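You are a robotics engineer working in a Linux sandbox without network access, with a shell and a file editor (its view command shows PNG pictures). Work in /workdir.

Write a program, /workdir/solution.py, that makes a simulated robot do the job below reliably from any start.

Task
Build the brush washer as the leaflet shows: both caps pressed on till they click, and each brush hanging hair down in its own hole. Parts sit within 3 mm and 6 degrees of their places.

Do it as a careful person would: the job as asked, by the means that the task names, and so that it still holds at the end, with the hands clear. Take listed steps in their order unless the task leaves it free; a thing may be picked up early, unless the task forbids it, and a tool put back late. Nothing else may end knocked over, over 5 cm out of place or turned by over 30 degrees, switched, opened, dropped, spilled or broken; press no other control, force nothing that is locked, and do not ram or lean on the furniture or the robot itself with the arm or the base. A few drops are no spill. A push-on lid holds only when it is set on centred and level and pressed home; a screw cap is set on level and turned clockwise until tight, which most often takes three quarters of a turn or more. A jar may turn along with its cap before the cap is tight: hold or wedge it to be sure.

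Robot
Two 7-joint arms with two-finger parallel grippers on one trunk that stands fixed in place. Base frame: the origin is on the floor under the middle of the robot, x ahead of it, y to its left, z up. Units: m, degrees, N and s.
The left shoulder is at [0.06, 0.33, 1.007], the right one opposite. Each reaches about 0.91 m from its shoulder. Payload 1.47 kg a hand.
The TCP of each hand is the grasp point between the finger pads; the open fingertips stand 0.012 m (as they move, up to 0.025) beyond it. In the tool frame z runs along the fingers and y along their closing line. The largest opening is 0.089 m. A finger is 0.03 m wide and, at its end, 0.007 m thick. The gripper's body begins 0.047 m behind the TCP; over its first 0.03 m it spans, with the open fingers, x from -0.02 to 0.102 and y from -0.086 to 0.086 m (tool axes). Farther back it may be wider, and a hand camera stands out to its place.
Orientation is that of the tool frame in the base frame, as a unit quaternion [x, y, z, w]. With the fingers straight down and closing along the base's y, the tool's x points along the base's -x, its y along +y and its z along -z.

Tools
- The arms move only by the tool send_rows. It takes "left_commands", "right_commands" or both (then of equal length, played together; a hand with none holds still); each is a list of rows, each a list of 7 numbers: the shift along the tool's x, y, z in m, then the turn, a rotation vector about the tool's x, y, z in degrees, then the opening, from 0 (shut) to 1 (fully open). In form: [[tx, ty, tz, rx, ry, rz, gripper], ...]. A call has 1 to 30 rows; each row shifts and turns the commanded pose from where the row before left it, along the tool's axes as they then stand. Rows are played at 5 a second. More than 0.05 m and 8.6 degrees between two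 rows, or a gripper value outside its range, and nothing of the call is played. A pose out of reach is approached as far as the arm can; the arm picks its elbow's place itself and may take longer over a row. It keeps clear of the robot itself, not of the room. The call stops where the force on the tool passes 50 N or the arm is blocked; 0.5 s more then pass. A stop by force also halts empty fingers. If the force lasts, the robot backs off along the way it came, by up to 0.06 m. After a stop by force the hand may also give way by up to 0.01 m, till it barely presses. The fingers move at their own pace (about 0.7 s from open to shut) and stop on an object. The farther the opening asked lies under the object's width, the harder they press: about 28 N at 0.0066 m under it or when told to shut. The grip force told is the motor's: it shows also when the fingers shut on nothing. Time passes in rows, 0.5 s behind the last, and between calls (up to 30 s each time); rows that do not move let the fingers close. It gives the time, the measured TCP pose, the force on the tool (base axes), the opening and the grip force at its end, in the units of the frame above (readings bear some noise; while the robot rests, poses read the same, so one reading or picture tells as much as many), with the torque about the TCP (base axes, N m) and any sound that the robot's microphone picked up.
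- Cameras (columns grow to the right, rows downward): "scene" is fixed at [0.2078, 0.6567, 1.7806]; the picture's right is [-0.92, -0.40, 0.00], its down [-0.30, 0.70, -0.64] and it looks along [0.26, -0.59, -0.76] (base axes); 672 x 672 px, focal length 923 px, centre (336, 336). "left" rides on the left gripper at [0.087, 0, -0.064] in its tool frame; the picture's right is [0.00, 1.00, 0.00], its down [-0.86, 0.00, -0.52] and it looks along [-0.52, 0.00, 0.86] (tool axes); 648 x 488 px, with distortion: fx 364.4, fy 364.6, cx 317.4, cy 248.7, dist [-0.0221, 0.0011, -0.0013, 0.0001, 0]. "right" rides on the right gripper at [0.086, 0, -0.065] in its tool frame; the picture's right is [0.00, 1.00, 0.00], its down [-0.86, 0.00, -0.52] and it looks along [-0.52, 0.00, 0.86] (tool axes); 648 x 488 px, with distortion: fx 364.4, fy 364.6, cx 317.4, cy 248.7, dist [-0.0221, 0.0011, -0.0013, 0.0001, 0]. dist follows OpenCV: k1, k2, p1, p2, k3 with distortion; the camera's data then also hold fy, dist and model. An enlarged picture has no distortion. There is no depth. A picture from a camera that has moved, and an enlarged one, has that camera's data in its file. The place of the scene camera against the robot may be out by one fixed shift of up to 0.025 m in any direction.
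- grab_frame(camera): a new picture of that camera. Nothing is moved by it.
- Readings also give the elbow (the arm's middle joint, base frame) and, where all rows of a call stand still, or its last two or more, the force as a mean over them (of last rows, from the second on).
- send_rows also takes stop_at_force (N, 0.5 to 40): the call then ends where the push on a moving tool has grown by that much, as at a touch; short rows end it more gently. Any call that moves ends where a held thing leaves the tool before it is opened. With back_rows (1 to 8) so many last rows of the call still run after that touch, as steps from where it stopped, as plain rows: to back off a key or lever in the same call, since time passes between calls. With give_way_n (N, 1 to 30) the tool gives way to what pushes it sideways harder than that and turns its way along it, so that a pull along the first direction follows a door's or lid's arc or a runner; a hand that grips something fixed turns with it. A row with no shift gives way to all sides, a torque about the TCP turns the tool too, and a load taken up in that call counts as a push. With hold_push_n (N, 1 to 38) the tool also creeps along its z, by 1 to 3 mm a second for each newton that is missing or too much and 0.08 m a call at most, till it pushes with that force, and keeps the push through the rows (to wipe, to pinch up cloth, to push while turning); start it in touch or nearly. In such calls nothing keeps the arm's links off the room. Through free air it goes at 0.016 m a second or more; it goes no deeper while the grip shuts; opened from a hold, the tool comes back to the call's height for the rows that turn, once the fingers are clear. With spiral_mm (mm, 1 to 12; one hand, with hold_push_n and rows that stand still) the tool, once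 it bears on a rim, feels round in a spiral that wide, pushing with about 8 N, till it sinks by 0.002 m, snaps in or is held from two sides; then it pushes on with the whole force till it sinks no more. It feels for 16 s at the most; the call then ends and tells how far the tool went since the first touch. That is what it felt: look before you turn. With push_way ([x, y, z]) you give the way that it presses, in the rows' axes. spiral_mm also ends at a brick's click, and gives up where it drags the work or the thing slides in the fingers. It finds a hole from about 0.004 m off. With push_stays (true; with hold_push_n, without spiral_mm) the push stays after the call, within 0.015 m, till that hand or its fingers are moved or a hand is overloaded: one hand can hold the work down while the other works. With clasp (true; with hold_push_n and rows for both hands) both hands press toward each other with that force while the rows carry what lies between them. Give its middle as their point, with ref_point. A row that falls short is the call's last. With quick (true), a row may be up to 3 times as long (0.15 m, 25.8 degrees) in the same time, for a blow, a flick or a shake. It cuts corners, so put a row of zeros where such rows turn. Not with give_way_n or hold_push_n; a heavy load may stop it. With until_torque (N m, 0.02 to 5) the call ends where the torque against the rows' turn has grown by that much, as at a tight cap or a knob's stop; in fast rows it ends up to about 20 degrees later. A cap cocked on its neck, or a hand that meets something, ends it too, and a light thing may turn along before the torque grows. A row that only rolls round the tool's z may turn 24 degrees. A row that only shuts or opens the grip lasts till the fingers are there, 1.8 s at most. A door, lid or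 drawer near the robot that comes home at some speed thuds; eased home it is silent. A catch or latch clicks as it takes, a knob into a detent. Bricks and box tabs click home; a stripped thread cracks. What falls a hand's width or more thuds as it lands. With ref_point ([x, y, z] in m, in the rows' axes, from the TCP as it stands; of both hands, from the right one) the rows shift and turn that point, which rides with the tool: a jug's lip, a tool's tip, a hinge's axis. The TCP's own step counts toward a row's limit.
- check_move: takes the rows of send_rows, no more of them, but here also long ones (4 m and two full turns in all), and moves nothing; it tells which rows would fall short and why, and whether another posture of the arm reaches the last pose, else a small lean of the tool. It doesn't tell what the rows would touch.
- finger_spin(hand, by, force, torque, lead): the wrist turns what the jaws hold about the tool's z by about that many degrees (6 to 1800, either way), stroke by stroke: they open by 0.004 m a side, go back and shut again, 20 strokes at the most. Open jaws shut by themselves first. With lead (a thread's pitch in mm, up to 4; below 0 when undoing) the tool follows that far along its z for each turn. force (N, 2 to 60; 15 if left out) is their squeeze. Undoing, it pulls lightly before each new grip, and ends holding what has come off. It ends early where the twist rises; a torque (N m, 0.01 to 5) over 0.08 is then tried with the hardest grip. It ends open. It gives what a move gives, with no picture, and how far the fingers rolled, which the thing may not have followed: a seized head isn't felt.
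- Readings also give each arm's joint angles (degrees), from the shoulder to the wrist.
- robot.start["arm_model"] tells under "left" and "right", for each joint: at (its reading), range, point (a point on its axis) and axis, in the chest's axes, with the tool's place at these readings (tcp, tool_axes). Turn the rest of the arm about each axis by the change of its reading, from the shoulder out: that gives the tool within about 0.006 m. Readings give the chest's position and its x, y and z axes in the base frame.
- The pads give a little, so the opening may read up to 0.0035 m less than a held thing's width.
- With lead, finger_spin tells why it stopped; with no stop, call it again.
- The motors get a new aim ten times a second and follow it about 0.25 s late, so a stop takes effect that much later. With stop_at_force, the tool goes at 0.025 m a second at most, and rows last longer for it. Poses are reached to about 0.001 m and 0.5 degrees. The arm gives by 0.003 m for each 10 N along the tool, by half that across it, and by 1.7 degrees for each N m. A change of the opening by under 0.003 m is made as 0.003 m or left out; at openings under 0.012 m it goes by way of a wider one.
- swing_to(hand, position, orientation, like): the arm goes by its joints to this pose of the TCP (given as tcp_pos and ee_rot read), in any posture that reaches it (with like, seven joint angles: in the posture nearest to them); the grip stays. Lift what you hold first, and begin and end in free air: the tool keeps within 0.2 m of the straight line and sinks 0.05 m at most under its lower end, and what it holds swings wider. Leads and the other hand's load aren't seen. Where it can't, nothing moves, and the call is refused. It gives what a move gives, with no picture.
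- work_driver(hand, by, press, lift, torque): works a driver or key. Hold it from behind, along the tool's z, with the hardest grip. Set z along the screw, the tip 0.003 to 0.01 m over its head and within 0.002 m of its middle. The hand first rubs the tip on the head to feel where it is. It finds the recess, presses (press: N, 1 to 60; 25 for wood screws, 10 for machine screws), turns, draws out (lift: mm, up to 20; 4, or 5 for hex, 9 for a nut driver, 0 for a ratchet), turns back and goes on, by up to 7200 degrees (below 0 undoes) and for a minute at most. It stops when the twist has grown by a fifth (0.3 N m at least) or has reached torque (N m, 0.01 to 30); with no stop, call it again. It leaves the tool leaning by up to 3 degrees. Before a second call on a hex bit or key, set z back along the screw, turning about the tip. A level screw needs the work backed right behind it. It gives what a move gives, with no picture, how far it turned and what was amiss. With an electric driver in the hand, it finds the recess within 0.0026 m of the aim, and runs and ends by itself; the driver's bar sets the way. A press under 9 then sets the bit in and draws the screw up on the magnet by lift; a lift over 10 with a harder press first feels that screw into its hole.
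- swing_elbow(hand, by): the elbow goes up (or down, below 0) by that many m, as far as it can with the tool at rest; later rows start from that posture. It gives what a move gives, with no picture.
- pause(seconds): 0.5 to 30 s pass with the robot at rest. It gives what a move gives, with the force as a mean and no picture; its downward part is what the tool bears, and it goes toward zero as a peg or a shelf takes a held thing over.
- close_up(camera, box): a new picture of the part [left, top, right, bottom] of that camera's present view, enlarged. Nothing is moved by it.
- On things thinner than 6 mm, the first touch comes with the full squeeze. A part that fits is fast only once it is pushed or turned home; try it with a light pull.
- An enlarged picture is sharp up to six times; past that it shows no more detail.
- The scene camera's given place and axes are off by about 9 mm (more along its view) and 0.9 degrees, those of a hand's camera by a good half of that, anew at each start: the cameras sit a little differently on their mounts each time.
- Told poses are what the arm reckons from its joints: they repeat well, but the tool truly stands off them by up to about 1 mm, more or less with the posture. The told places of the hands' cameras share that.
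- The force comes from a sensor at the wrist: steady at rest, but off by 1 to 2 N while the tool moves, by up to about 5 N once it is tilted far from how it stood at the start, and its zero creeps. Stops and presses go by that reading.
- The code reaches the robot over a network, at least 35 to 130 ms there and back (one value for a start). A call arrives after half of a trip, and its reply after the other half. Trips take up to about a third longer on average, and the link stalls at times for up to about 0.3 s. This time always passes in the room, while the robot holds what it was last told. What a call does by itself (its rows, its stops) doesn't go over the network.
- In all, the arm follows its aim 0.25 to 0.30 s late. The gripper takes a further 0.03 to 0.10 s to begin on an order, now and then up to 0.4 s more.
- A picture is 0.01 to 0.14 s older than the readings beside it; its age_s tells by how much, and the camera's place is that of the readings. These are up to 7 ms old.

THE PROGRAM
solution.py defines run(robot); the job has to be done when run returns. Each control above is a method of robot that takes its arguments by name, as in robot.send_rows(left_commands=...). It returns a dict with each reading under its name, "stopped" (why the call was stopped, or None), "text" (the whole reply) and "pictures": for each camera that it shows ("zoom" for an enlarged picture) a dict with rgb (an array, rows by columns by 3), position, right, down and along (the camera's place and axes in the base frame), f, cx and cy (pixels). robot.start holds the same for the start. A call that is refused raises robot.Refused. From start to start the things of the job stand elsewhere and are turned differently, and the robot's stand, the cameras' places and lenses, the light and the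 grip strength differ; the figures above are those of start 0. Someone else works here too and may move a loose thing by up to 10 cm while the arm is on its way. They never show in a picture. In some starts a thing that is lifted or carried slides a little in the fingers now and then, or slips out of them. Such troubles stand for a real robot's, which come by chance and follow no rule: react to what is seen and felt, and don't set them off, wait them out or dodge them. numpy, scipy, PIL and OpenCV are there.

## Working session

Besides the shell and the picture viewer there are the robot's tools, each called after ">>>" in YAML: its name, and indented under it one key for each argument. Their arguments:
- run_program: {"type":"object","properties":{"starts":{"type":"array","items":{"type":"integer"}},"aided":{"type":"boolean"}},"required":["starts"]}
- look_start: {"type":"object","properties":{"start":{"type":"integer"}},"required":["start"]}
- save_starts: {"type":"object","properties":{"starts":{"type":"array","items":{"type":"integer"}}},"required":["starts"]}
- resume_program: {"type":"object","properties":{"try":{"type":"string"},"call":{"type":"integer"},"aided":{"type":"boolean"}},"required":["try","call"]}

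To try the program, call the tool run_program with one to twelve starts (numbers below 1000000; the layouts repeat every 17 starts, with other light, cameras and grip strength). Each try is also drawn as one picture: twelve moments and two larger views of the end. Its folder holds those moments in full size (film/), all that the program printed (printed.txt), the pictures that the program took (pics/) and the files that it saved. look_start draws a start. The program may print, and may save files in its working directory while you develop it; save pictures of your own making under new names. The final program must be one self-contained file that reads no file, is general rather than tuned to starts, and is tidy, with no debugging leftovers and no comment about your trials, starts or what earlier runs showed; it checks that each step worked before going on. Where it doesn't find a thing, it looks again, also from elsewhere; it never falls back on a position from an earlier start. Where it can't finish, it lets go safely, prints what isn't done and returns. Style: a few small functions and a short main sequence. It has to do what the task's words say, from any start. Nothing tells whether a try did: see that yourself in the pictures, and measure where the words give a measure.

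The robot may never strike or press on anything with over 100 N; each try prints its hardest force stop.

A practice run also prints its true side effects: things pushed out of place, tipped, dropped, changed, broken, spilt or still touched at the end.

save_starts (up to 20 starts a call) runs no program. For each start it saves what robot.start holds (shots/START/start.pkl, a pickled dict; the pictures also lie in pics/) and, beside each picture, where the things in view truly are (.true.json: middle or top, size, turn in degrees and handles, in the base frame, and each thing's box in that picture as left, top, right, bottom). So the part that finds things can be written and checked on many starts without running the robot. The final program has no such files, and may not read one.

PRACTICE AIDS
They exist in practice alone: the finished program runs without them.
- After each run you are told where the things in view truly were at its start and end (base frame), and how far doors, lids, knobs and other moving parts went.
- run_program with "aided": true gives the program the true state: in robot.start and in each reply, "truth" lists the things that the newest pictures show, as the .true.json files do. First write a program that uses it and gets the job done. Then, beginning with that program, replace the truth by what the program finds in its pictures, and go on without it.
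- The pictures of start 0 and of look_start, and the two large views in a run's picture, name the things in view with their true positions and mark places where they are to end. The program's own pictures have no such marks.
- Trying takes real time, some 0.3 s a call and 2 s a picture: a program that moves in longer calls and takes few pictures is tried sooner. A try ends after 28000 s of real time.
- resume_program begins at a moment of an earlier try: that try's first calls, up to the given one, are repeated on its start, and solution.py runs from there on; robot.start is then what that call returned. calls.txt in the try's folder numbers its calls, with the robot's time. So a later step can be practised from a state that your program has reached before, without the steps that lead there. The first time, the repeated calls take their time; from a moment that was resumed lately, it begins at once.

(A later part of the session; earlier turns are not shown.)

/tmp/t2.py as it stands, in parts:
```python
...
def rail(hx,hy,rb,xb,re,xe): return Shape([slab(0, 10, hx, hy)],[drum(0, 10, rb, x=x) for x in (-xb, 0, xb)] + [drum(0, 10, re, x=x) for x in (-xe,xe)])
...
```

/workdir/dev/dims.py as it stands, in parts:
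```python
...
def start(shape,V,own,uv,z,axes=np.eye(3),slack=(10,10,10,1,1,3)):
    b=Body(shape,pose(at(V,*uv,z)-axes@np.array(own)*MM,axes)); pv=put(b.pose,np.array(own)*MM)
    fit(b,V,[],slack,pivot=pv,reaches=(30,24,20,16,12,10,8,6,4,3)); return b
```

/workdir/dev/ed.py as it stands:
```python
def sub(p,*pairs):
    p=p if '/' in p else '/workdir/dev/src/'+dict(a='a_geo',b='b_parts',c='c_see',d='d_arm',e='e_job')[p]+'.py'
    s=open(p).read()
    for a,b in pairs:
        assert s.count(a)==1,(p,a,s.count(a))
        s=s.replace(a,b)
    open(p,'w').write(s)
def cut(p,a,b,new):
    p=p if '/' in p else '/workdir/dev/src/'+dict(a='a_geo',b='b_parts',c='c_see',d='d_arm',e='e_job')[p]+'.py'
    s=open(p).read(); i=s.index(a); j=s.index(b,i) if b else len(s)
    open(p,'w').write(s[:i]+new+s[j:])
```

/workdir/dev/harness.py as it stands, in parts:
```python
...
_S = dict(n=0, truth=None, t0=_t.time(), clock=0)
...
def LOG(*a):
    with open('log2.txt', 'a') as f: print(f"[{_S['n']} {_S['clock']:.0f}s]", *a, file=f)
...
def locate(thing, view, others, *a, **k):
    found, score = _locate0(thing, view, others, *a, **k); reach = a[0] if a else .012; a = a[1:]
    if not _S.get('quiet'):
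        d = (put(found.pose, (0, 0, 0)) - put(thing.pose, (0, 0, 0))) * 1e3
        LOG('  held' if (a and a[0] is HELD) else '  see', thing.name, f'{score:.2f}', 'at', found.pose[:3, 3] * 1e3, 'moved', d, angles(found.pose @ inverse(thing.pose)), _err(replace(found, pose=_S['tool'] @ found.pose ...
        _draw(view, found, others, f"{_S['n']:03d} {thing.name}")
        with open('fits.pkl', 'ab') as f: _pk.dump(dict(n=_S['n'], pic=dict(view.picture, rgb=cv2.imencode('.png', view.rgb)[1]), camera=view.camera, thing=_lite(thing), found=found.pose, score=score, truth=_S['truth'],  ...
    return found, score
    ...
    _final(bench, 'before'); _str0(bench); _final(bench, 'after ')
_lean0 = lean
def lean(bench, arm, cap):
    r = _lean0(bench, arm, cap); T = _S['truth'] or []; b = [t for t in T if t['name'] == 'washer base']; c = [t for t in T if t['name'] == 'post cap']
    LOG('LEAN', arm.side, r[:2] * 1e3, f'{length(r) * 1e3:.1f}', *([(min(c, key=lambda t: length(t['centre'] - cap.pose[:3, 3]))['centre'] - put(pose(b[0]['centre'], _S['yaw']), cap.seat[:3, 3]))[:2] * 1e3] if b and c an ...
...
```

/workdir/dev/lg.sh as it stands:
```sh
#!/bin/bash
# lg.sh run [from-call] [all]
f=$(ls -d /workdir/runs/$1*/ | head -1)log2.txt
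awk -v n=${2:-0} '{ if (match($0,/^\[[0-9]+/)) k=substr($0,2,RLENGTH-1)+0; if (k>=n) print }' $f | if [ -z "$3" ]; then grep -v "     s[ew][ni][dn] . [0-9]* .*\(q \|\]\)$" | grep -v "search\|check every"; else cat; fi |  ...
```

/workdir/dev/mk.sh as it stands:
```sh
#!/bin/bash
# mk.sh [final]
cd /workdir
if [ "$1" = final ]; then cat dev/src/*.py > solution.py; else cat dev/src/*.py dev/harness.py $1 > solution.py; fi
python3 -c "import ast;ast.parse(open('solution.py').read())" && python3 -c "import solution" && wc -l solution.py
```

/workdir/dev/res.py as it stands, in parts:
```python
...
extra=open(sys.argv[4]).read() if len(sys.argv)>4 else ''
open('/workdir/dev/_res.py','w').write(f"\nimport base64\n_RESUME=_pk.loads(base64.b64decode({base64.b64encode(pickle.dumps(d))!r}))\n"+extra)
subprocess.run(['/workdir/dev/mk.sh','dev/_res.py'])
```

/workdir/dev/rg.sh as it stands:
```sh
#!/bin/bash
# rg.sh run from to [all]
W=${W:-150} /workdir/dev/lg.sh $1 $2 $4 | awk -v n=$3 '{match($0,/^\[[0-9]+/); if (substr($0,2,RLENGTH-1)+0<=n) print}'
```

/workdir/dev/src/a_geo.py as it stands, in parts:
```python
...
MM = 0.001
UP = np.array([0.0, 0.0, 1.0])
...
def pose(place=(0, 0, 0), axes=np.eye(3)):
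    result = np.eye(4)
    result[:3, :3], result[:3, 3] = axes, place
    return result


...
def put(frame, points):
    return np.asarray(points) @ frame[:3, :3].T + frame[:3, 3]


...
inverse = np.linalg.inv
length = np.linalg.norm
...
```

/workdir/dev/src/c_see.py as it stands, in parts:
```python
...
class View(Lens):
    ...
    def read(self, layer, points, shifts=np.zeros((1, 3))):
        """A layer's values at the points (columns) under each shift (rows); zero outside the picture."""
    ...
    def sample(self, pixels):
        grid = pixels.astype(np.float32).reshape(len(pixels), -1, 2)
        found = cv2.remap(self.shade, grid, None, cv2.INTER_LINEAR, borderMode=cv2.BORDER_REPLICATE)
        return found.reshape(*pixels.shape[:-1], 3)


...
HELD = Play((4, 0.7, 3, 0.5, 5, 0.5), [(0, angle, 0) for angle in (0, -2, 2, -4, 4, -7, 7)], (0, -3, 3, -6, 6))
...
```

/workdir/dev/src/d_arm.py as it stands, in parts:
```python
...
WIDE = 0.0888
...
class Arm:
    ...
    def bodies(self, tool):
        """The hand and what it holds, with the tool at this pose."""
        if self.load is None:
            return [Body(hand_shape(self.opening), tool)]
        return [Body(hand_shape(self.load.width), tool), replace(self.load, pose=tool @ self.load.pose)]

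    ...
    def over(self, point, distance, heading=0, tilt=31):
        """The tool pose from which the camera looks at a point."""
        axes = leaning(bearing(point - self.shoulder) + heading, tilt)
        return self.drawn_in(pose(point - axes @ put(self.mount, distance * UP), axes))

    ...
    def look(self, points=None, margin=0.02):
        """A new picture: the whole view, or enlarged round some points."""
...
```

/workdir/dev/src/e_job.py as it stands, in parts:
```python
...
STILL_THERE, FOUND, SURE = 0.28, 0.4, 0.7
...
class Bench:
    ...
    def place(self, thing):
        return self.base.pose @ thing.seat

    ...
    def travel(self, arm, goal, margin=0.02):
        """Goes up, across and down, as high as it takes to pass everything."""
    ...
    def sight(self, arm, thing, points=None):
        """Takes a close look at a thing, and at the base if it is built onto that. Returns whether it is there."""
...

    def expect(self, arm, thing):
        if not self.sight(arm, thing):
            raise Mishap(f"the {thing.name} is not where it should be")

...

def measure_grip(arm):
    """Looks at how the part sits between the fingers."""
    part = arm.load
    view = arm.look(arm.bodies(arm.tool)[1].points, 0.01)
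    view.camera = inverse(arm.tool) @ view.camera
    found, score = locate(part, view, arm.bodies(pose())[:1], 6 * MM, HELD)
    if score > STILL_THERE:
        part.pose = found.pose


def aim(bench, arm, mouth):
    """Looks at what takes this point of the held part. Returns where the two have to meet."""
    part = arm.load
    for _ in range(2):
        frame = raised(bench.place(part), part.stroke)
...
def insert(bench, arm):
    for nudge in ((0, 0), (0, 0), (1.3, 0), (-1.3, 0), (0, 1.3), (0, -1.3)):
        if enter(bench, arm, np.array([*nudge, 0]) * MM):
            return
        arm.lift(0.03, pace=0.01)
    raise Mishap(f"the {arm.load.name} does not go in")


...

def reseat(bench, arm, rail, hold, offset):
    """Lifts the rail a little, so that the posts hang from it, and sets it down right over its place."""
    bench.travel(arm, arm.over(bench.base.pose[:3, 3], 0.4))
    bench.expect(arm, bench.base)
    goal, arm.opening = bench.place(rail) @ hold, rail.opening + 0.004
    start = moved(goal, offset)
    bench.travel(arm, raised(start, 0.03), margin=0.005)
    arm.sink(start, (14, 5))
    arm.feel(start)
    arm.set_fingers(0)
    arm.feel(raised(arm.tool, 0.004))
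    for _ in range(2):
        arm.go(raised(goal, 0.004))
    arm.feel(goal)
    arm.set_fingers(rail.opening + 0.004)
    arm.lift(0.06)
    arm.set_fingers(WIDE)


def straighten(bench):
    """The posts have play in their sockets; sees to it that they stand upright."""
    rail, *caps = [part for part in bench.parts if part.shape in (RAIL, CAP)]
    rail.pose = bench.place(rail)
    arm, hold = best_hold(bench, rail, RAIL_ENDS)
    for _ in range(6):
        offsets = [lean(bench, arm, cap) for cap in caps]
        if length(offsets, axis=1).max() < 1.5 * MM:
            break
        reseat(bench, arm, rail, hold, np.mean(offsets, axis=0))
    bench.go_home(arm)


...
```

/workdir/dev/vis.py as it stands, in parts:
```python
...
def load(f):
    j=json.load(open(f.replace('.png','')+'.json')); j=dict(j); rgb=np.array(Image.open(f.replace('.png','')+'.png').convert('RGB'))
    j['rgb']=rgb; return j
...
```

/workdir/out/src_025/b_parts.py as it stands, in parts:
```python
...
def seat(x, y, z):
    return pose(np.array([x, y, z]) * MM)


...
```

```bash
cd /workdir && cp -r dev/src out/src_036 && cat > /tmp/e1.py <<'E'
import sys; sys.path.insert(0,'/workdir/dev')
from ed import *
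cut('e','def measure_grip','def aim','''def measure_grip(arm):
    """Looks at how the part sits between the fingers, and whether it has slid down between them."""
    part = arm.load
    view = arm.look(arm.bodies(arm.tool)[1].points, 0.01)
    view.camera = inverse(arm.tool) @ view.camera
    for slide, least in ((0, STILL_THERE), (0.02, FOUND), (0.01, FOUND)):
        guess = replace(part, pose=part.pose @ pose(-slide * UP))
        found, score = locate(guess, view, arm.bodies(pose())[:1], 6 * MM, HELD)
        if score > least:
            part.pose = found.pose
            return


''')
cut('e','def lean(','def reseat','''def leans(bench, arm, rail, caps):
    """Looks at the caps and the base from above. Returns how far each cap is from its place."""
    bench.travel(arm, arm.over(rail.pose[:3, 3], 0.28))
    for cap in caps:
        bench.expect(arm, cap, np.vstack([bench.base.points, cap.points]))
    return [(cap.pose - bench.place(cap))[:3, 3] for cap in caps]


''')
sub('e',('''    bench.travel(arm, arm.over(bench.base.pose[:3, 3], 0.4))
    bench.expect(arm, bench.base)
    goal, arm''','''    goal, arm'''),
('offsets = [lean(bench, arm, cap) for cap in caps]','offsets = leans(bench, arm, rail, caps)'),
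('''    def expect(self, arm, thing):
        if not self.sight(arm, thing):''','''    def expect(self, arm, thing, points=None):
        if not self.sight(arm, thing, points):'''))
h=open('/workdir/dev/harness.py').read()
a=h.index('_lean0 = lean'); b=h.index('_van0 =')
h=h[:a]+'''_lean0 = leans
def leans(bench, arm, rail, caps):
    R = _lean0(bench, arm, rail, caps); T = _S['truth'] or []; b = [t for t in T if t['name'] == 'washer base']; c = [t for t in T if t['name'] == 'post cap']
    LOG('LEAN', arm.side, *[x for r, cap in zip(R, caps) for x in (r[:2] * 1e3, *([(min(c, key=lambda t: length(t['centre'] - cap.pose[:3, 3]))['centre'] - put(pose(b[0]['centre'], _S['yaw']), cap.seat[:3, 3]))[:2] * 1e3] if b and c and 'yaw' in _S else []), '|')]); return R
'''+h[b:]
open('/workdir/dev/harness.py','w').write(h)
E
python3 /tmp/e1.py && cat > dev/drop.py <<'E'

# ======== forced drops (practice only)
import random as _rnd
_DROP = {}
_send0 = Arm.send
def _send(s, rows, **o):
    if s.load is not None and s.opening == 0:
        if not _DROP:
            _rnd.seed(int(abs(s.robot.start['left_tcp_pos'][0]) * 1e4) + SEED); _DROP['todo'] = {n: _rnd.choice([1, 2, 2, 3, 3, 4, 5]) for n in _rnd.sample(DROPS, NDROP)}; LOG('DROPPLAN', _DROP['todo'])
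        n = s.load.name
        if n in _DROP['todo']:
            _DROP['todo'][n] -= 1
            if _DROP['todo'][n] < 0:
                del _DROP['todo'][n]; k = _rnd.randrange(len(rows)); LOG('DROP', n, k, 'of', len(rows))
                if k: s.robot.send_rows(**{f"{s.side}_commands": rows[:k]})
                s.robot.send_rows(**{f"{s.side}_commands": [[0] * 6 + [(s.load.width + .004) / WIDE]]})
                rows = [[0] * 7]
    return _send0(s, rows, **o)
Arm.send = _send
DROPS, NDROP, SEED = ['pot', 'sieve', 'post', 'rail', 'cap', 'orange brush', 'pink brush'], 1, 0
E
dev/mk.sh dev/drop.py; cat dev/res.py; cat dev/sum.py; ls runs/036_start126/state*
```

```text
1297 solution.py
"""res.py RUN STATE [CALL extra.py]"""
import sys,glob,pickle,base64,subprocess
run,n=sys.argv[1],int(sys.argv[2])
d=pickle.load(open(glob.glob(f'/workdir/runs/{run}*/state{n}.pkl')[0],'rb')); d['n']=int(sys.argv[3]) if len(sys.argv)>3 else n
d['arm_model']=pickle.load(open('/workdir/shots/0/start.pkl','rb'))['arm_model']
extra=open(sys.argv[4]).read() if len(sys.argv)>4 else ''
open('/workdir/dev/_res.py','w').write(f"\nimport base64\n_RESUME=_pk.loads(base64.b64decode({base64.b64encode(pickle.dumps(d))!r}))\n"+extra)
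subprocess.run(['/workdir/dev/mk.sh','dev/_res.py'])
"""sum.py RUN: mishaps, weak scores, end offsets"""
import sys,glob,re,numpy as np
for d in sorted(glob.glob(f'/workdir/runs/{sys.argv[1]}*/'),key=lambda d:int(re.findall(r'\d+',d)[-1])):
    L=open(d+'log2.txt').read().split('\n'); s=int(re.findall(r'\d+',d)[-1]); out=[]
    for l in L:
        if 'MISHAP' in l or 'REFUSED' in l or 'Error' in l or 'thud' in l or 'CAL failed' in l or 'FINAL' in l: out.append(re.sub(r' +',' ',re.sub(r'send.*heard','heard',l))[:150])
    print(f'{s} (L{s%17})',L[-2][:40]); [print('    ',o) for o in out]
runs/036_start126/state139.pkl
runs/036_start126/state172.pkl
runs/036_start126/state207.pkl
runs/036_start126/state240.pkl
runs/036_start126/state273.pkl
runs/036_start126/state314.pkl
runs/036_start126/state364.pkl
runs/036_start126/state415.pkl
runs/036_start126/state449.pkl
runs/036_start126/state483.pkl
runs/036_start126/state517.pkl
```

```bash
cd /workdir && sed -i "s/'pink brush'\], 1, 0/'pink brush'], 2, 0/" dev/drop.py && dev/mk.sh dev/drop.py && tail -1 solution.py
```

```text
1297 solution.py
DROPS, NDROP, SEED = ['pot', 'sieve', 'post', 'rail', 'cap', 'orange brush', 'pink brush'], 2, 0
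```

>>> run_program:
  starts: [135,136,137,138,139,140,141,142,143,144]
  aided: true

```text
start 135: the program ran to its end; ended at 971 s after 677 calls; force stops 0; side effects: none; picture: runs/037_start135/film.png
truly, at the start (base frame, m): washer base middle [0.531, 0.008, 0.774], turned -84.0 degrees; rinsing pot middle [0.523, 0.376, 0.792], turned -91.0 degrees; pot sieve middle [0.521, 0.286, 0.801], turned -91.0 degrees; washer post middle [0.614, 0.379, 0.845], turned -91.0 degrees; washer post middle [0.612, 0.319, 0.845], turned -91.0 degrees; brush rail middle [0.624, -0.294, 0.769], turned -89.0 degrees; orange brush middle [0.534, -0.297, 0.778], turned 1.0 degrees; teal brush middle [0.578, -0.296, 0.778], turned 1.0 degrees; pink brush middle [0.49, -0.298, 0.778], turned 1.0 degrees; post cap middle [0.61, 0.229, 0.772], turned -91.0 degrees; post cap middle [0.555, 0.23, 0.772], turned -91.0 degrees; hanging part tray middle [0.558, -0.295, 0.768], turned -89.0 degrees; washer leaflet middle [0.765, 0.045, 0.893], turned -90.0 degrees; brush drawer middle [0.596, 0.09, 0.648], slid to 0.0 (shut 0.0, open 0.3)
truly, at the end (base frame, m): washer base middle [0.531, 0.008, 0.774], turned -84.0 degrees; rinsing pot middle [0.5, 0.005, 0.8], turned -115.0 degrees; pot sieve middle [0.499, 0.005, 0.813], turned -84.0 degrees; washer post middle [0.556, 0.105, 0.853], turned -115.0 degrees; washer post middle [0.577, -0.083, 0.853], turned -123.0 degrees; brush rail middle [0.567, 0.011, 0.918], turned -83.0 degrees; orange brush middle [0.534, -0.297, 0.778], turned 1.0 degrees; teal brush middle [0.578, -0.296, 0.778], turned 1.0 degrees; pink brush middle [0.49, -0.298, 0.778], turned 1.0 degrees; post cap middle [0.61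, 0.229, 0.772], turned -91.0 degrees; post cap middle [0.611, -0.188, 0.774], turned -163.0 degrees; blank sheet middle [0.53, -0.51, 0.76], its own corners [[0.449, -0.433, 0.761], [0.461, -0.598, 0.761], [0.61, -0.587, 0.761], [0.599, -0.423, 0.761]], 100% lying open; washer part tray middle [0.557, 0.31, 0.77], turned -91.0 degrees; hanging part tray middle [0.558, -0.295, 0.768], turned -89.0 degrees
truly, parts that move: brush drawer slides from 0 (shut) to 300 (open) mm: 0 at the start, 0 to 0 on the way, 0 at the end; mixing flap turns from 0 (shut) to 180 (open) degrees: 180 at the start, 180 to 180 on the way, 180 at the end
Trying again: the rail slipped out of the fingers.
Trying again: the cap slipped out of the fingers.
Trying again: the cap is not where it should be.
Stopped: the cap is nowhere to be seen. Not done: ['cap', 'cap', 'orange brush', 'teal brush', 'pink brush']

start 136: the program ran to its end; ended at 1133 s after 752 calls; force stops 0; side effects: none; picture: runs/037_start136/film.png
truly, at the start (base frame, m): washer base middle [0.623, -0.052, 0.774], turned -91.0 degrees; rinsing pot middle [0.569, 0.291, 0.792], turned -95.0 degrees; pot sieve middle [0.561, 0.202, 0.801], turned -95.0 degrees; washer post middle [0.659, 0.288, 0.845], turned -95.0 degrees; washer post middle [0.654, 0.229, 0.845], turned -95.0 degrees; brush rail middle [0.667, -0.322, 0.769], turned -93.0 degrees; orange brush middle [0.577, -0.319, 0.778], turned -3.0 degrees; teal brush middle [0.621, -0.321, 0.778], turned -3.0 degrees; pink brush middle [0.533, -0.316, 0.778], turned -3.0 degrees; post cap middle [0.645, 0.139, 0.772], turned -95.0 degrees; post cap middle [0.591, 0.144, 0.772], turned -95.0 degrees; hanging part tray middle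 [0.601, -0.318, 0.768], turned -93.0 degrees
truly, at the end (base frame, m): washer base middle [0.623, -0.052, 0.774], turned -91.0 degrees; rinsing pot middle [0.593, -0.05, 0.8], turned -108.0 degrees; pot sieve middle [0.593, -0.051, 0.813], turned -93.0 degrees; washer post middle [0.661, 0.043, 0.853], turned -113.0 degrees; washer post middle [0.657, -0.148, 0.854], turned -126.0 degrees; brush rail middle [0.659, -0.053, 0.918], turned -91.0 degrees; orange brush middle [0.661, -0.004, 0.9], turned 68.0 degrees; teal brush middle [0.66, -0.054, 0.9], turned 4.0 degrees; pink brush middle [0.659, -0.099, 0.9], turned 5.0 degrees; post cap middle [0.661, 0.043, 0.931], turned -102.0 degrees; post cap middle [0.657, -0.148, 0.931], turned -119.0 degrees; blank sheet middle [0.58, -0.56, 0.76], its own corners [[0.499, -0.483, 0.761], [0.511, -0.648, 0.761], [0.66, -0.637, 0.761], [0.649, -0.473, 0.761]], 100% lying open; hanging part tray middle [0.601, -0.318, 0.768], turned -93.0 degrees; washer part tray middle [0.598, 0.224, 0.77], turned -95.0 degrees
truly, parts that move: brush drawer slides from 0 (shut) to 300 (open) mm: 0 at the start, 0 to 0 on the way, 0 at the end; mixing flap turns from 0 (shut) to 180 (open) degrees: 180 at the start, 180 to 180 on the way, 180 at the end
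Trying again: the pot slipped out of the fingers.
Trying again: the cap is not where it should be.
Trying again: the orange brush slipped out of the fingers.

start 137: the program ran to its end; ended at 921 s after 627 calls; force stops 0; side effects: none; picture: runs/037_start137/film.png
truly, at the start (base frame, m): washer base middle [0.524, -0.148, 0.774], turned -86.0 degrees; rinsing pot middle [0.508, 0.191, 0.792], turned -92.0 degrees; pot sieve middle [0.504, 0.101, 0.801], turned -92.0 degrees; washer post middle [0.598, 0.193, 0.845], turned -92.0 degrees; washer post middle [0.596, 0.133, 0.845], turned -92.0 degrees; brush rail middle [0.61, -0.423, 0.769], turned -86.0 degrees; orange brush middle [0.52, -0.431, 0.778], turned 4.0 degrees; teal brush middle [0.564, -0.428, 0.778], turned 4.0 degrees; pink brush middle [0.476, -0.434, 0.778], turned 4.0 degrees; post cap middle [0.592, 0.043, 0.772], turned -92.0 degrees; post cap middle [0.537, 0.045, 0.772], turned -92.0 degrees; washer part tray middle [0.54, 0.125, 0.77], turned -92.0 degrees; hanging part tray middle [0.544, -0.428, 0.768], turned -86.0 degrees
truly, at the end (base frame, m): washer base middle [0.524, -0.148, 0.774], turned -86.0 degrees; rinsing pot middle [0.494, -0.151, 0.8], turned -103.0 degrees; pot sieve middle [0.493, -0.151, 0.813], turned -83.0 degrees; washer post middle [0.567, -0.24, 0.853], turned -119.0 degrees; washer post middle [0.553, -0.05, 0.853], turned -103.0 degrees; brush rail middle [0.56, -0.145, 0.918], turned -85.0 degrees; orange brush middle [0.557, -0.097, 0.9], turned 11.0 degrees; teal brush middle [0.559, -0.144, 0.9], turned 10.0 degrees; pink brush middle [0.563, -0.194, 0.9], turned 100.0 degrees; post cap middle [0.553, -0.05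, 0.931], turned -94.0 degrees; post cap middle [0.566, -0.24, 0.931], turned -103.0 degrees; hanging part tray middle [0.543, -0.428, 0.768], turned -86.0 degrees; blank sheet middle [0.53, -0.66, 0.76], its own corners [[0.449, -0.583, 0.761], [0.461, -0.748, 0.761], [0.61, -0.737, 0.761], [0.599, -0.573, 0.761]], 100% lying open
truly, parts that move: brush drawer slides from 0 (shut) to 300 (open) mm: 0 at the start, 0 to 0 on the way, 0 at the end; mixing flap turns from 0 (shut) to 180 (open) degrees: 180 at the start, 180 to 180 on the way, 180 at the end
Trying again: the cap slipped out of the fingers.
Trying again: the pink brush slipped out of the fingers.

start 138: the program ran to its end; ended at 1072 s after 703 calls; force stops 0; side effects: none; picture: runs/037_start138/film.png
truly, at the start (base frame, m): washer base middle [0.676, -0.081, 0.774], turned -86.0 degrees; rinsing pot middle [0.61, 0.26, 0.792], turned -92.0 degrees; pot sieve middle [0.607, 0.171, 0.801], turned -92.0 degrees; washer post middle [0.701, 0.263, 0.845], turned -92.0 degrees; washer post middle [0.699, 0.203, 0.845], turned -92.0 degrees; brush rail middle [0.726, -0.36, 0.769], turned -90.0 degrees; orange brush middle [0.635, -0.362, 0.778], turned 0.0 degrees; teal brush middle [0.679, -0.362, 0.778], turned 0.0 degrees; pink brush middle [0.591, -0.362, 0.778], turned 0.0 degrees; post cap middle [0.696, 0.113, 0.772], turned -92.0 degrees; post cap middle [0.641, 0.115, 0.772], turned -92.0 degrees; hanging part tray middle [0.66, -0.36, 0.768], turned -90.0 degrees
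truly, at the end (base frame, m): washer base middle [0.676, -0.081, 0.774], turned -86.0 degrees; rinsing pot middle [0.646, -0.083, 0.8], turned -104.0 degrees; pot sieve middle [0.645, -0.084, 0.813], turned -93.0 degrees; washer post middle [0.719, -0.174, 0.853], turned 54.0 degrees; washer post middle [0.704, 0.016, 0.853], turned -103.0 degrees; brush rail middle [0.712, -0.078, 0.918], turned -85.0 degrees; orange brush middle [0.707, -0.031, 0.9], turned 11.0 degrees; teal brush middle [0.71, -0.077, 0.9], turned 11.0 degrees; pink brush middle [0.715, -0.125, 0.9], turned 3.0 degrees; post cap middle [0.705, 0.016, 0.931], turned -106.0 degrees; post cap middle [0.719, -0.173, 0.931], turned -112.0 degrees; hanging part tray middle [0.659, -0.36, 0.768], turned -90.0 degrees; blank sheet middle [0.63, -0.61, 0.76], its own corners [[0.549, -0.533, 0.761], [0.561, -0.698, 0.761], [0.71, -0.687, 0.761], [0.699, -0.523, 0.761]], 100% lying open
truly, parts that move: brush drawer slides from 0 (shut) to 300 (open) mm: 0 at the start, 0 to 0 on the way, 0 at the end; mixing flap turns from 0 (shut) to 180 (open) degrees: 180 at the start, 180 to 180 on the way, 180 at the end
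Trying again: the sieve slipped out of the fingers.
Trying again: the left arm was stopped: stopped in row 1 (left hand): the force on the tool changed by as much as was asked; the commanded pose now lies on the row's line, as far along as the tool got.

start 139: the program ran to its end; ended at 458 s after 328 calls; force stops 0; side effects: none; picture: runs/037_start139/film.png
truly, at the start (base frame, m): washer base middle [0.674, -0.089, 0.774], turned -94.0 degrees; rinsing pot middle [0.619, 0.268, 0.792], turned -90.0 degrees; pot sieve middle [0.619, 0.178, 0.801], turned -90.0 degrees; washer post middle [0.71, 0.273, 0.845], turned -90.0 degrees; washer post middle [0.709, 0.213, 0.845], turned -90.0 degrees; brush rail middle [0.708, -0.377, 0.769], turned -89.0 degrees; orange brush middle [0.617, -0.38, 0.778], turned 1.0 degrees; teal brush middle [0.661, -0.38, 0.778], turned 1.0 degrees; pink brush middle [0.573, -0.381, 0.778], turned 1.0 degrees; post cap middle [0.708, 0.123, 0.772], turned -90.0 degrees; post cap middle [0.653, 0.123, 0.772], turned -90.0 degrees; hanging part tray middle [0.642, -0.378, 0.768], turned -89.0 degrees
truly, at the end (base frame, m): washer base middle [0.674, -0.089, 0.774], turned -94.0 degrees; rinsing pot middle [0.644, -0.087, 0.8], turned -104.0 degrees; pot sieve middle [0.674, -0.216, 0.783], turned 166.0 degrees; washer post middle [0.71, 0.273, 0.845], turned -90.0 degrees; washer post middle [0.709, 0.213, 0.845], turned -90.0 degrees; brush rail middle [0.708, -0.377, 0.769], turned -89.0 degrees; orange brush middle [0.617, -0.38, 0.778], turned 1.0 degrees; teal brush middle [0.661, -0.38, 0.778], turned 1.0 degrees; pink brush middle [0.573, -0.381, 0.778], turned 1.0 degrees; post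 cap middle [0.708, 0.123, 0.772], turned -90.0 degrees; post cap middle [0.653, 0.123, 0.772], turned -90.0 degrees; hanging part tray middle [0.642, -0.378, 0.768], turned -89.0 degrees; blank sheet middle [0.63, -0.61, 0.76], its own corners [[0.549, -0.533, 0.761], [0.561, -0.698, 0.761], [0.71, -0.687, 0.761], [0.699, -0.523, 0.761]], 100% lying open
truly, parts that move: brush drawer slides from 0 (shut) to 300 (open) mm: 0 at the start, 0 to 0 on the way, 0 at the end
Trying again: the sieve slipped out of the fingers.
Stopped: the sieve is nowhere to be seen. Not done: ['sieve', 'post', 'post', 'rail', 'cap', 'cap', 'orange brush', 'teal brush', 'pink brush']

start 140: the program ran to its end; ended at 938 s after 612 calls; force stops 0; side effects: none; picture: runs/037_start140/film.png
truly, at the start (base frame, m): washer base middle [0.695, -0.083, 0.774], turned -92.0 degrees; rinsing pot middle [0.666, 0.258, 0.792], turned -93.0 degrees; pot sieve middle [0.661, 0.168, 0.801], turned -93.0 degrees; washer post middle [0.757, 0.258, 0.845], turned -93.0 degrees; washer post middle [0.753, 0.198, 0.845], turned -93.0 degrees; brush rail middle [0.769, -0.399, 0.769], turned -90.0 degrees; orange brush middle [0.678, -0.401, 0.778], turned 0.0 degrees; teal brush middle [0.722, -0.401, 0.778], turned 0.0 degrees; pink brush middle [0.634, -0.401, 0.778], turned 0.0 degrees; post cap middle [0.748, 0.108, 0.772], turned -93.0 degrees; post cap middle [0.693, 0.111, 0.772], turned -93.0 degrees
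truly, at the end (base frame, m): washer base middle [0.695, -0.083, 0.774], turned -92.0 degrees; rinsing pot middle [0.665, -0.083, 0.8], turned -110.0 degrees; pot sieve middle [0.666, -0.084, 0.813], turned -91.0 degrees; washer post middle [0.728, -0.179, 0.853], turned -108.0 degrees; washer post middle [0.734, 0.011, 0.853], turned -94.0 degrees; brush rail middle [0.731, -0.083, 0.918], turned 88.0 degrees; orange brush middle [0.734, -0.035, 0.9], turned 5.0 degrees; teal brush middle [0.73, -0.083, 0.9], turned 2.0 degrees; pink brush middle [0.73, -0.13, 0.9], turned 157.0 degrees; post cap middle [0.734, 0.011, 0.931], turned -93.0 degrees; post cap middle [0.728, -0.179, 0.931], turned -114.0 degrees; hanging part tray middle [0.703, -0.399, 0.768], turned -90.0 degrees
truly, parts that move: brush drawer slides from 0 (shut) to 300 (open) mm: 0 at the start, 0 to 0 on the way, 0 at the end; mixing flap turns from 0 (shut) to 180 (open) degrees: 180 at the start, 180 to 180 on the way, 180 at the end
Trying again: the cap slipped out of the fingers.
Trying again: the pink brush slipped out of the fingers.

start 141: the program ran to its end; ended at 423 s after 327 calls; force stops 0; side effects: none; picture: runs/037_start141/film.png
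truly, at the start (base frame, m): washer base middle [0.64, -0.137, 0.774], turned -83.0 degrees; rinsing pot middle [0.592, 0.205, 0.792], turned -87.0 degrees; pot sieve middle [0.596, 0.115, 0.801], turned -87.0 degrees; washer post middle [0.682, 0.214, 0.845], turned -87.0 degrees; washer post middle [0.685, 0.154, 0.845], turned -87.0 degrees; brush rail middle [0.711, -0.422, 0.769], turned -91.0 degrees; orange brush middle [0.621, -0.423, 0.778], turned -1.0 degrees; teal brush middle [0.665, -0.423, 0.778], turned -1.0 degrees; pink brush middle [0.577, -0.422, 0.778], turned -1.0 degrees; post cap middle [0.688, 0.064, 0.772], turned -87.0 degrees; post cap middle [0.634, 0.062, 0.772], turned -87.0 degrees
truly, at the end (base frame, m): washer base middle [0.64, -0.137, 0.774], turned -83.0 degrees; rinsing pot middle [0.61, -0.14, 0.8], turned -117.0 degrees; pot sieve middle [0.622, -0.138, 0.813], turned -74.0 degrees; washer post middle [0.682, 0.214, 0.845], turned -87.0 degrees; washer post middle [0.685, 0.154, 0.845], turned -87.0 degrees; brush rail middle [0.711, -0.422, 0.769], turned -91.0 degrees; orange brush middle [0.621, -0.423, 0.778], turned -1.0 degrees; teal brush middle [0.665, -0.423, 0.778], turned -1.0 degrees; pink brush middle [0.577, -0.422, 0.778], turned -1.0 degrees; post cap middle [0.688, 0.064, 0.772], turned -87.0 degrees; post cap middle [0.634, 0.062, 0.772], turned -87.0 degrees; hanging part tray middle [0.646, -0.421, 0.768], turned -91.0 degrees
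truly, parts that move: brush drawer slides from 0 (shut) to 300 (open) mm: 0 at the start, 0 to 0 on the way, 0 at the end
Trying again: the sieve slipped out of the fingers.
Stopped: the sieve is nowhere to be seen. Not done: ['sieve', 'post', 'post', 'rail', 'cap', 'cap', 'orange brush', 'teal brush', 'pink brush']

start 142: the program ran to its end; ended at 417 s after 324 calls; force stops 0; side effects: none; picture: runs/037_start142/film.png
truly, at the start (base frame, m): washer base middle [0.7, -0.035, 0.774], turned -94.0 degrees; rinsing pot middle [0.658, 0.323, 0.792], turned -89.0 degrees; pot sieve middle [0.66, 0.233, 0.801], turned -89.0 degrees; washer post middle [0.748, 0.33, 0.845], turned -89.0 degrees; washer post middle [0.749, 0.27, 0.845], turned -89.0 degrees; brush rail middle [0.764, -0.344, 0.769], turned -87.0 degrees; orange brush middle [0.674, -0.351, 0.778], turned 3.0 degrees; teal brush middle [0.718, -0.348, 0.778], turned 3.0 degrees; pink brush middle [0.63, -0.353, 0.778], turned 3.0 degrees; post cap middle [0.751, 0.18, 0.772], turned -89.0 degrees; post cap middle [0.696, 0.179, 0.772], turned -89.0 degrees
truly, at the end (base frame, m): washer base middle [0.7, -0.035, 0.774], turned -94.0 degrees; rinsing pot middle [0.67, -0.033, 0.8], turned -93.0 degrees; pot sieve middle [0.652, 0.063, 0.783], turned 105.0 degrees; washer post middle [0.748, 0.33, 0.845], turned -89.0 degrees; washer post middle [0.749, 0.27, 0.845], turned -89.0 degrees; brush rail middle [0.764, -0.344, 0.769], turned -87.0 degrees; orange brush middle [0.674, -0.351, 0.778], turned 3.0 degrees; teal brush middle [0.718, -0.348, 0.778], turned 3.0 degrees; pink brush middle [0.63, -0.353, 0.778], turned 3.0 degrees; post cap middle [0.751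, 0.18, 0.772], turned -89.0 degrees; post cap middle [0.696, 0.179, 0.772], turned -89.0 degrees; blank sheet middle [0.68, -0.56, 0.76], its own corners [[0.599, -0.483, 0.761], [0.611, -0.648, 0.761], [0.76, -0.637, 0.761], [0.749, -0.473, 0.761]], 100% lying open; hanging part tray middle [0.698, -0.347, 0.768], turned -87.0 degrees
truly, parts that move: brush drawer slides from 0 (shut) to 300 (open) mm: 0 at the start, 0 to 0 on the way, 0 at the end
Trying again: the sieve slipped out of the fingers.
Stopped: the sieve is nowhere to be seen. Not done: ['sieve', 'post', 'post', 'rail', 'cap', 'cap', 'orange brush', 'teal brush', 'pink brush']

start 143: the program ran to its end; ended at 1791 s after 1124 calls; force stops 0; side effects: none; picture: runs/037_start143/film.png
truly, at the start (base frame, m): washer base middle [0.583, 0.056, 0.774], turned -88.0 degrees; rinsing pot middle [0.566, 0.385, 0.792], turned -87.0 degrees; pot sieve middle [0.57, 0.295, 0.801], turned -87.0 degrees; washer post middle [0.656, 0.394, 0.845], turned -87.0 degrees; washer post middle [0.659, 0.334, 0.845], turned -87.0 degrees; brush rail middle [0.662, -0.22, 0.769], turned -91.0 degrees; orange brush middle [0.572, -0.22, 0.778], turned -1.0 degrees; teal brush middle [0.616, -0.221, 0.778], turned -1.0 degrees; pink brush middle [0.528, -0.219, 0.778], turned -1.0 degrees; post cap middle [0.663, 0.244, 0.772], turned -87.0 degrees; post cap middle [0.608, 0.241, 0.772], turned -87.0 degrees; hanging part tray middle [0.596, -0.219, 0.768], turned -91.0 degrees; washer part tray middle [0.604, 0.321, 0.77], turned -87.0 degrees
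truly, at the end (base frame, m): washer base middle [0.583, 0.056, 0.774], turned -88.0 degrees; rinsing pot middle [0.554, 0.055, 0.8], turned -120.0 degrees; pot sieve middle [0.553, 0.055, 0.813], turned -85.0 degrees; washer post middle [0.622, -0.037, 0.853], turned -106.0 degrees; washer post middle [0.616, 0.153, 0.854], turned -95.0 degrees; brush rail middle [0.619, 0.058, 0.918], turned -88.0 degrees; orange brush middle [0.572, -0.239, 0.778], turned 179.0 degrees; teal brush middle [0.616, -0.221, 0.778], turned -1.0 degrees; pink brush middle [0.528, -0.219, 0.778], turned -1.0 degrees; post cap middle [0.616, 0.153, 0.931], turned -89.0 degrees; post cap middle [0.621, -0.036, 0.931], turned -105.0 degrees; blank sheet middle [0.58, -0.46, 0.76], its own corners [[0.499, -0.383, 0.761], [0.511, -0.548, 0.761], [0.66, -0.537, 0.761], [0.649, -0.373, 0.761]], 100% lying open; washer part tray middle [0.604, 0.321, 0.77], turned -87.0 degrees; hanging part tray middle [0.596, -0.219, 0.768], turned -91.0 degrees
truly, parts that move: brush drawer slides from 0 (shut) to 300 (open) mm: 0 at the start, 0 to 0 on the way, 0 at the end; mixing flap turns from 0 (shut) to 180 (open) degrees: 180 at the start, 180 to 180 on the way, 180 at the end
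Trying again: the rail slipped out of the fingers.
Trying again: the cap slipped out of the fingers.
Trying again: the orange brush is not where it should be.
Trying again: the fingers do not get down to the orange brush.
Trying again: the fingers do not get down to the orange brush.
Trying again: the fingers do not get down to the orange brush.
Trying again: the fingers do not get down to the orange brush.
Trying again: the fingers do not get down to the orange brush.
Stopped: the orange brush could not be put on. Not done: ['orange brush', 'teal brush', 'pink brush']

start 144: the program ran to its end; ended at 620 s after 455 calls; force stops 0; side effects: none; picture: runs/037_start144/film.png
truly, at the start (base frame, m): washer base middle [0.665, -0.148, 0.774], turned -92.0 degrees; rinsing pot middle [0.593, 0.198, 0.792], turned -86.0 degrees; pot sieve middle [0.599, 0.108, 0.801], turned -86.0 degrees; washer post middle [0.683, 0.209, 0.845], turned -86.0 degrees; washer post middle [0.687, 0.149, 0.845], turned -86.0 degrees; brush rail middle [0.715, -0.423, 0.769], turned -91.0 degrees; orange brush middle [0.624, -0.423, 0.778], turned -2.0 degrees; teal brush middle [0.668, -0.424, 0.778], turned -2.0 degrees; pink brush middle [0.58, -0.422, 0.778], turned -2.0 degrees; post cap middle [0.693, 0.059, 0.772], turned -86.0 degrees; post cap middle [0.638, 0.055, 0.772], turned -86.0 degrees
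truly, at the end (base frame, m): washer base middle [0.665, -0.148, 0.774], turned -92.0 degrees; rinsing pot middle [0.636, -0.147, 0.8], turned -104.0 degrees; pot sieve middle [0.636, -0.147, 0.813], turned -93.0 degrees; washer post middle [0.683, 0.209, 0.845], turned -86.0 degrees; washer post middle [0.652, -0.326, 0.778], turned -12.0 degrees; brush rail middle [0.715, -0.423, 0.769], turned -91.0 degrees; orange brush middle [0.625, -0.424, 0.778], turned 179.0 degrees; teal brush middle [0.665, -0.434, 0.778], turned -14.0 degrees; pink brush middle [0.58, -0.422, 0.778], turned -2.0 degrees; post cap middle [0.693, 0.059, 0.772], turned -86.0 degrees; post cap middle [0.638, 0.055, 0.772], turned -86.0 degrees; hanging part tray middle [0.649, -0.422, 0.768], turned -91.0 degrees
truly, parts that move: brush drawer slides from 0 (shut) to 300 (open) mm: 0 at the start, 0 to 0 on the way, 0 at the end; mixing flap turns from 0 (shut) to 180 (open) degrees: 180 at the start, 180 to 180 on the way, 180 at the end
Trying again: the post slipped out of the fingers.
Trying again: no hand can reach the post.
Trying again: no hand can reach the post.
Trying again: no hand can reach the post.
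Trying again: no hand can reach the post.
Trying again: no hand can reach the post.
Stopped: the post could not be put on. Not done: ['post', 'post', 'rail', 'cap', 'cap', 'orange brush', 'teal brush', 'pink brush']
```

```bash
cd /workdir && python3 dev/sum.py 037 | cut -c1-130 | grep -v "FINAL before" | head -90; grep -h "DROP " runs/037_*/log2.txt | tr '\n' ';'
```

```text
135 (L16) [677 970s] END real 1010 cpu 133
     [271 391s] heard: thud
     [272 392s] MISHAP the rail slipped out of the fingers
     [341 504s] heard: thud
     [342 505s] MISHAP the cap slipped out of the fingers
     [462 688s] MISHAP the cap is not where it should be
     [671 956s] MISHAP the cap is nowhere to be seen
136 (L0) [752 1133s] END real 1183 cpu 113
     [126 168s] MISHAP the pot slipped out of the fingers
     [375 542s] MISHAP the cap is not where it should be
     [457 672s] heard: thud
     [458 673s] heard: thud
     [458 673s] MISHAP the orange brush slipped out of the fingers
     [722 1098s] FINAL after pot1.3 sie0.3 pos0.6 pos1.1 rai0.1 cap0.3 cap0.9 ora1.2 tea1.5 pin2.2
137 (L1) [627 921s] END real 995 cpu 77
     [328 468s] MISHAP the cap slipped out of the fingers
     [491 728s] MISHAP the pink brush slipped out of the fingers
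     [597 888s] FINAL after pot0.8 sie1.4 pos0.6 pos0.8 rai0.4 cap0.8 cap0.7 ora0.8 tea1.7 pin0.8
138 (L2) [703 1072s] END real 1157 cpu 95
     [177 247s] MISHAP the sieve slipped out of the fingers
     [212 307s] MISHAP the left arm was stopped: stopped in row 1 (left hand): the force on the tool changed by as much as was ask
     [214 317s] MISHAP the left arm was stopped: stopped in row 4 (left hand): the force on the tool changed by as much as was ask
     [673 1036s] FINAL after pot0.2 sie1.4 pos1.0 pos1.2 rai0.4 cap0.3 cap0.4 ora1.5 tea2.4 pin1.3
139 (L3) [328 458s] END real 568 cpu 89
     [197 271s] MISHAP the sieve slipped out of the fingers
     [323 447s] MISHAP the sieve is nowhere to be seen
140 (L4) [612 938s] END real 1019 cpu 73
     [322 470s] MISHAP the cap slipped out of the fingers
     [493 757s] heard: thud
     [494 758s] MISHAP the pink brush slipped out of the fingers
     [582 903s] FINAL after pot1.0 sie2.3 pos0.6 pos0.6 rai1.2 cap0.4 cap0.4 ora1.9 tea1.6 pin2.3
141 (L5) [327 423s] END real 535 cpu 99
     [177 234s] MISHAP the sieve slipped out of the fingers
     [322 414s] MISHAP the sieve is nowhere to be seen
142 (L6) [324 417s] END real 517 cpu 83
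     [195 250s] MISHAP the sieve slipped out of the fingers
     [318 408s] MISHAP the sieve is nowhere to be seen
143 (L7) [1124 1791s] END real 1678 cpu 242
     [280 386s] MISHAP the rail slipped out of the fingers
     [366 519s] MISHAP the cap slipped out of the fingers
     [454 659s] MISHAP the orange brush is not where it should be
     [596 901s] MISHAP the fingers do not get down to the orange brush
     [719 1103s] MISHAP the fingers do not get down to the orange brush
     [852 1326s] MISHAP the fingers do not get down to the orange brush
     [985 1552s] MISHAP the fingers do not get down to the orange brush
     [1118 1777s] MISHAP the fingers do not get down to the orange brush
     [1124 1791s] MISHAP the orange brush could not be put on
144 (L8) [455 620s] END real 719 cpu 111
     [220 296s] heard: thud
     [221 298s] MISHAP the post slipped out of the fingers
     [266 355s] MISHAP no hand can reach the post
     [315 434s] MISHAP no hand can reach the post
     [365 503s] MISHAP no hand can reach the post
     [405 553s] MISHAP no hand can reach the post
     [455 620s] MISHAP no hand can reach the post
     [455 620s] MISHAP the post could not be put on
[269 389s] DROP rail 3 of 14;[340 502s] DROP cap 0 of 1;[124 165s] DROP pot 0 of 2;[456 671s] DROP orange brush 0 of 1;[326 466s] DROP cap 0 of 1;[488 726s] DROP pink brush 1 of 22;[175 243s] DROP sieve 0 of 1;[209 303s] DROP post 0 of 1;[194 267s] DROP sieve 1 of 3;[320 468s] DROP cap 0 of 1;[492 756s] DROP pink brush 0 of 1;[175 232s] DROP sieve 0 of 1;[192 246s] DROP sieve 2 of 3;[277 382s] DROP rail 3 of 5;[364 517s] DROP cap 0 of 1;[219 295s] DROP post 0 of 2;
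```

```bash
cd /workdir && W=175 dev/rg.sh 037_start143 450 600 | grep -v " send \|VANT" | awk 'NR<=14 || /TRI|PLAN|MISHAP|search/ {print} {a[NR]=$0} END{print "..."; for(i=NR-8;i<=NR;i++) print a[i]}' | head -60;  W=175 dev/rg.sh 037_start143 588 597 all; ls runs/037_start143/v59*
```

```text
[450 644s] PLAN orange brush right grip [0] head 269 roll 0.00 ext 0.435 crowd 3.4; head 12 roll 0.00 ext 0.444 crowd 0.2; 1.4s
[454 659s] see orange brush 0.24 at [ 573.7 -148.6 778. ] moved [ 0.2 -14.4 -0. ] [ 0. -0. 0.1] err [ 0.2 3.4 -0. ] tilt 90
[454 659s] MISHAP the orange brush is not where it should be
[465 675s] see orange brush 0.60 at [ 573.7 -152.7 778. ] moved [ 0.4 -0.8 -0. ] [-0. 0. -0.2] err [-0.1 -0.7 -0. ] tilt 90
[465 675s] see orange brush 0.64 at [ 573.6 -153.7 772.4] moved [ 0.4 -1.8 -5.6] [-1.4 0. -0.2] err [-0.2 -1.7 -3.5] tilt 90
[475 691s] TRI orange brush 0.52 at [ 574. -151.7 775.7] axis [-0.02, -1.0, -0.01] err [ 0.4 0.3 -3.3] tilt 90 1.9s
[477 694s] see orange brush 0.56 at [ 573.7 -154.2 767.2] moved [ 0.5 -0.7 -0. ] [ 0. -0. -0.1] err [ 0.1 -2. -5.2] tilt 90
[477 694s] see orange brush 0.65 at [ 573.8 -153.6 772.2] moved [ 0.6 -0.1 5. ] [ 2.3 -0. -0.2] err [ 0.1 -1.5 -3.6] tilt 90
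[487 710s] TRI orange brush 0.37 at [ 578. -151. 757.] axis [-0.04, -0.99, 0.11] err [ 2.2 1.6 -11.2] tilt 90 1.6s
[489 713s] see orange brush 0.39 at [ 573.7 -153.7 785.5] moved [ 0.5 -1.8 -0. ] [-0. 0. -0.2] err [-0. -1.3 -1. ] tilt 90
[489 713s] see orange brush 0.64 at [ 573.8 -153.7 773.2] moved [ 0.6 -1.7 -12.3] [-6.7 0.1 -0.2] err [-0. -1.7 -3.1] tilt 90
[499 728s] TRI orange brush 0.39 at [ 574.9 -151.6 770.7] axis [-0.03, -1.0, 0.03] err [ 0.6 0.5 -4.7] tilt 90 1.9s
[501 731s] see orange brush 0.49 at [ 569.4 -378.7 785.5] moved [ 0.3 -0.8 -0. ] [ 0. -0. 0.2] err [ -1.1 -53.1 -1. ] tilt 90
[501 731s] see orange brush 0.59 at [ 568.9 -381.6 768.2] moved [ -0.1 -3.8 -17.3] [ 4. -0.1 0. ] err [ -1.2 -55.7 -12.3] tilt 90
[511 749s] TRI orange brush 0.39 at [ 570.1 -380.9 769.6] axis [0.02, 1.0, 0.03] err [ -0.1 -55. -5.8] tilt 90 1.7s
[523 769s] TRI orange brush 0.32 at [ 571. -381. 770.1] axis [0.01, 1.0, 0.03] err [ 0.2 -55. -5.3] tilt 90 1.7s
[535 789s] TRI orange brush 0.43 at [ 571.9 -380.7 768.5] axis [0.01, 1.0, 0.04] err [ 0.4 -54.7 -6.4] tilt 90 1.7s
[547 811s] TRI orange brush 0.38 at [ 566.8 -381.1 769.6] axis [0.05, 1.0, -0.0] err [ -0.8 -55.2 -8.6] tilt 90 1.5s
[559 832s] TRI orange brush 0.38 at [ 572. -380.7 767.9] axis [0.01, 1.0, 0.04] err [ 0.6 -54.7 -6.7] tilt 90 1.9s
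[571 851s] TRI orange brush 0.39 at [ 572.2 -380.3 764.9] axis [0.01, 1.0, 0.05] err [ 1. -54.4 -8.9] tilt 90 1.8s
[583 871s] TRI orange brush 0.41 at [ 575.2 -151.2 769.4] axis [-0.03, -1.0, 0.03] err [ 1. 0.9 -6.3] tilt 90 1.8s
[586 878s] PLAN orange brush right grip [1] head 269 roll 0.00 ext 0.436 crowd 3.0; head 12 roll 0.00 ext 0.438 crowd 0.1; 1.2s
[596 901s] MISHAP the fingers do not get down to the orange brush
...
[561 835s] see orange brush 0.59 at [ 569. -382.3 765.9] moved [ 0.8 11.4 -19.6] [ 4.3 -0.1 0.3] err [ -1.2 -56.3 -14. ] tilt 90
[571 851s] TRI orange brush 0.39 at [ 572.2 -380.3 764.9] axis [0.01, 1.0, 0.05] err [ 1. -54.4 -8.9] tilt 90 1.8s
[573 854s] see orange brush 0.21 at [ 574.8 -146.4 778. ] moved [ -1.7 -15.5 -0. ] [-0. 0. 0.6] err [ 0.4 5.6 -0. ] tilt 90
[573 854s] see orange brush 0.64 at [ 573.8 -153.8 772.6] moved [ -2.8 -22.9 -5.4] [-1.4 0.1 1. ] err [-0. -1.8 -3.3] tilt 90
[583 871s] TRI orange brush 0.41 at [ 575.2 -151.2 769.4] axis [-0.03, -1.0, 0.03] err [ 1. 0.9 -6.3] tilt 90 1.8s
[586 878s] PLAN orange brush right grip [1] head 269 roll 0.00 ext 0.436 crowd 3.0; head 12 roll 0.00 ext 0.438 crowd 0.1; 1.2s
[590 892s] see orange brush 0.72 at [ 573.8 -150. 775.7] moved [-0.1 1.8 -0. ] [-0. 0. -0.1] err [ 0.1 2.1 -3.3] tilt 90
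[593 897s] see orange brush 0.60 at [ 574.1 -147.6 775.7] moved [0.3 2.4 0. ] [-0. 0. -0.] err [ 0.4 4.4 -3.3] tilt 90
[596 901s] MISHAP the fingers do not get down to the orange brush
[588 891s] send r 6 [ 571.8 -288.6 895.5] F [-0.5, 0.3, -0.4] w 30.0 0 q 
[590 892s] see orange brush 0.72 at [ 573.8 -150. 775.7] moved [-0.1 1.8 -0. ] [-0. 0. -0.1] err [ 0.1 2.1 -3.3] tilt 90
[591 896s] send r 3 [ 571.4 -286.9 824.7] F [-0.5, 0.2, -0.5] w 30.0 0 q 
[593 897s] see orange brush 0.60 at [ 574.1 -147.6 775.7] moved [0.3 2.4 0. ] [-0. 0. -0.] err [ 0.4 4.4 -3.3] tilt 90
[594 898s] send r 1 [ 571.9 -285.7 818.5] F [-0.4, 0.1, -0.5] w 30.0 0 q 
[595 899s] send r 1 [ 571.5 -285.2 812.9] F [-0.2, 0.1, -0.3] w 30.0 0 q 
[596 901s] send r 4 [ 571.1 -284.9 798.5] F [-0.7, 0.1, -0.1] w 30.0 0 q stopped in row 4 (right hand): 
[596 901s] MISHAP the fingers do not get down to the orange brush
[597 902s] send r 1 [ 571.8 -285.6 798.6] F [-0.6, 0.2, -0.6] w 40.0 0 q 
runs/037_start143/v590_orange_brush.jpg
runs/037_start143/v593_orange_brush.jpg
```

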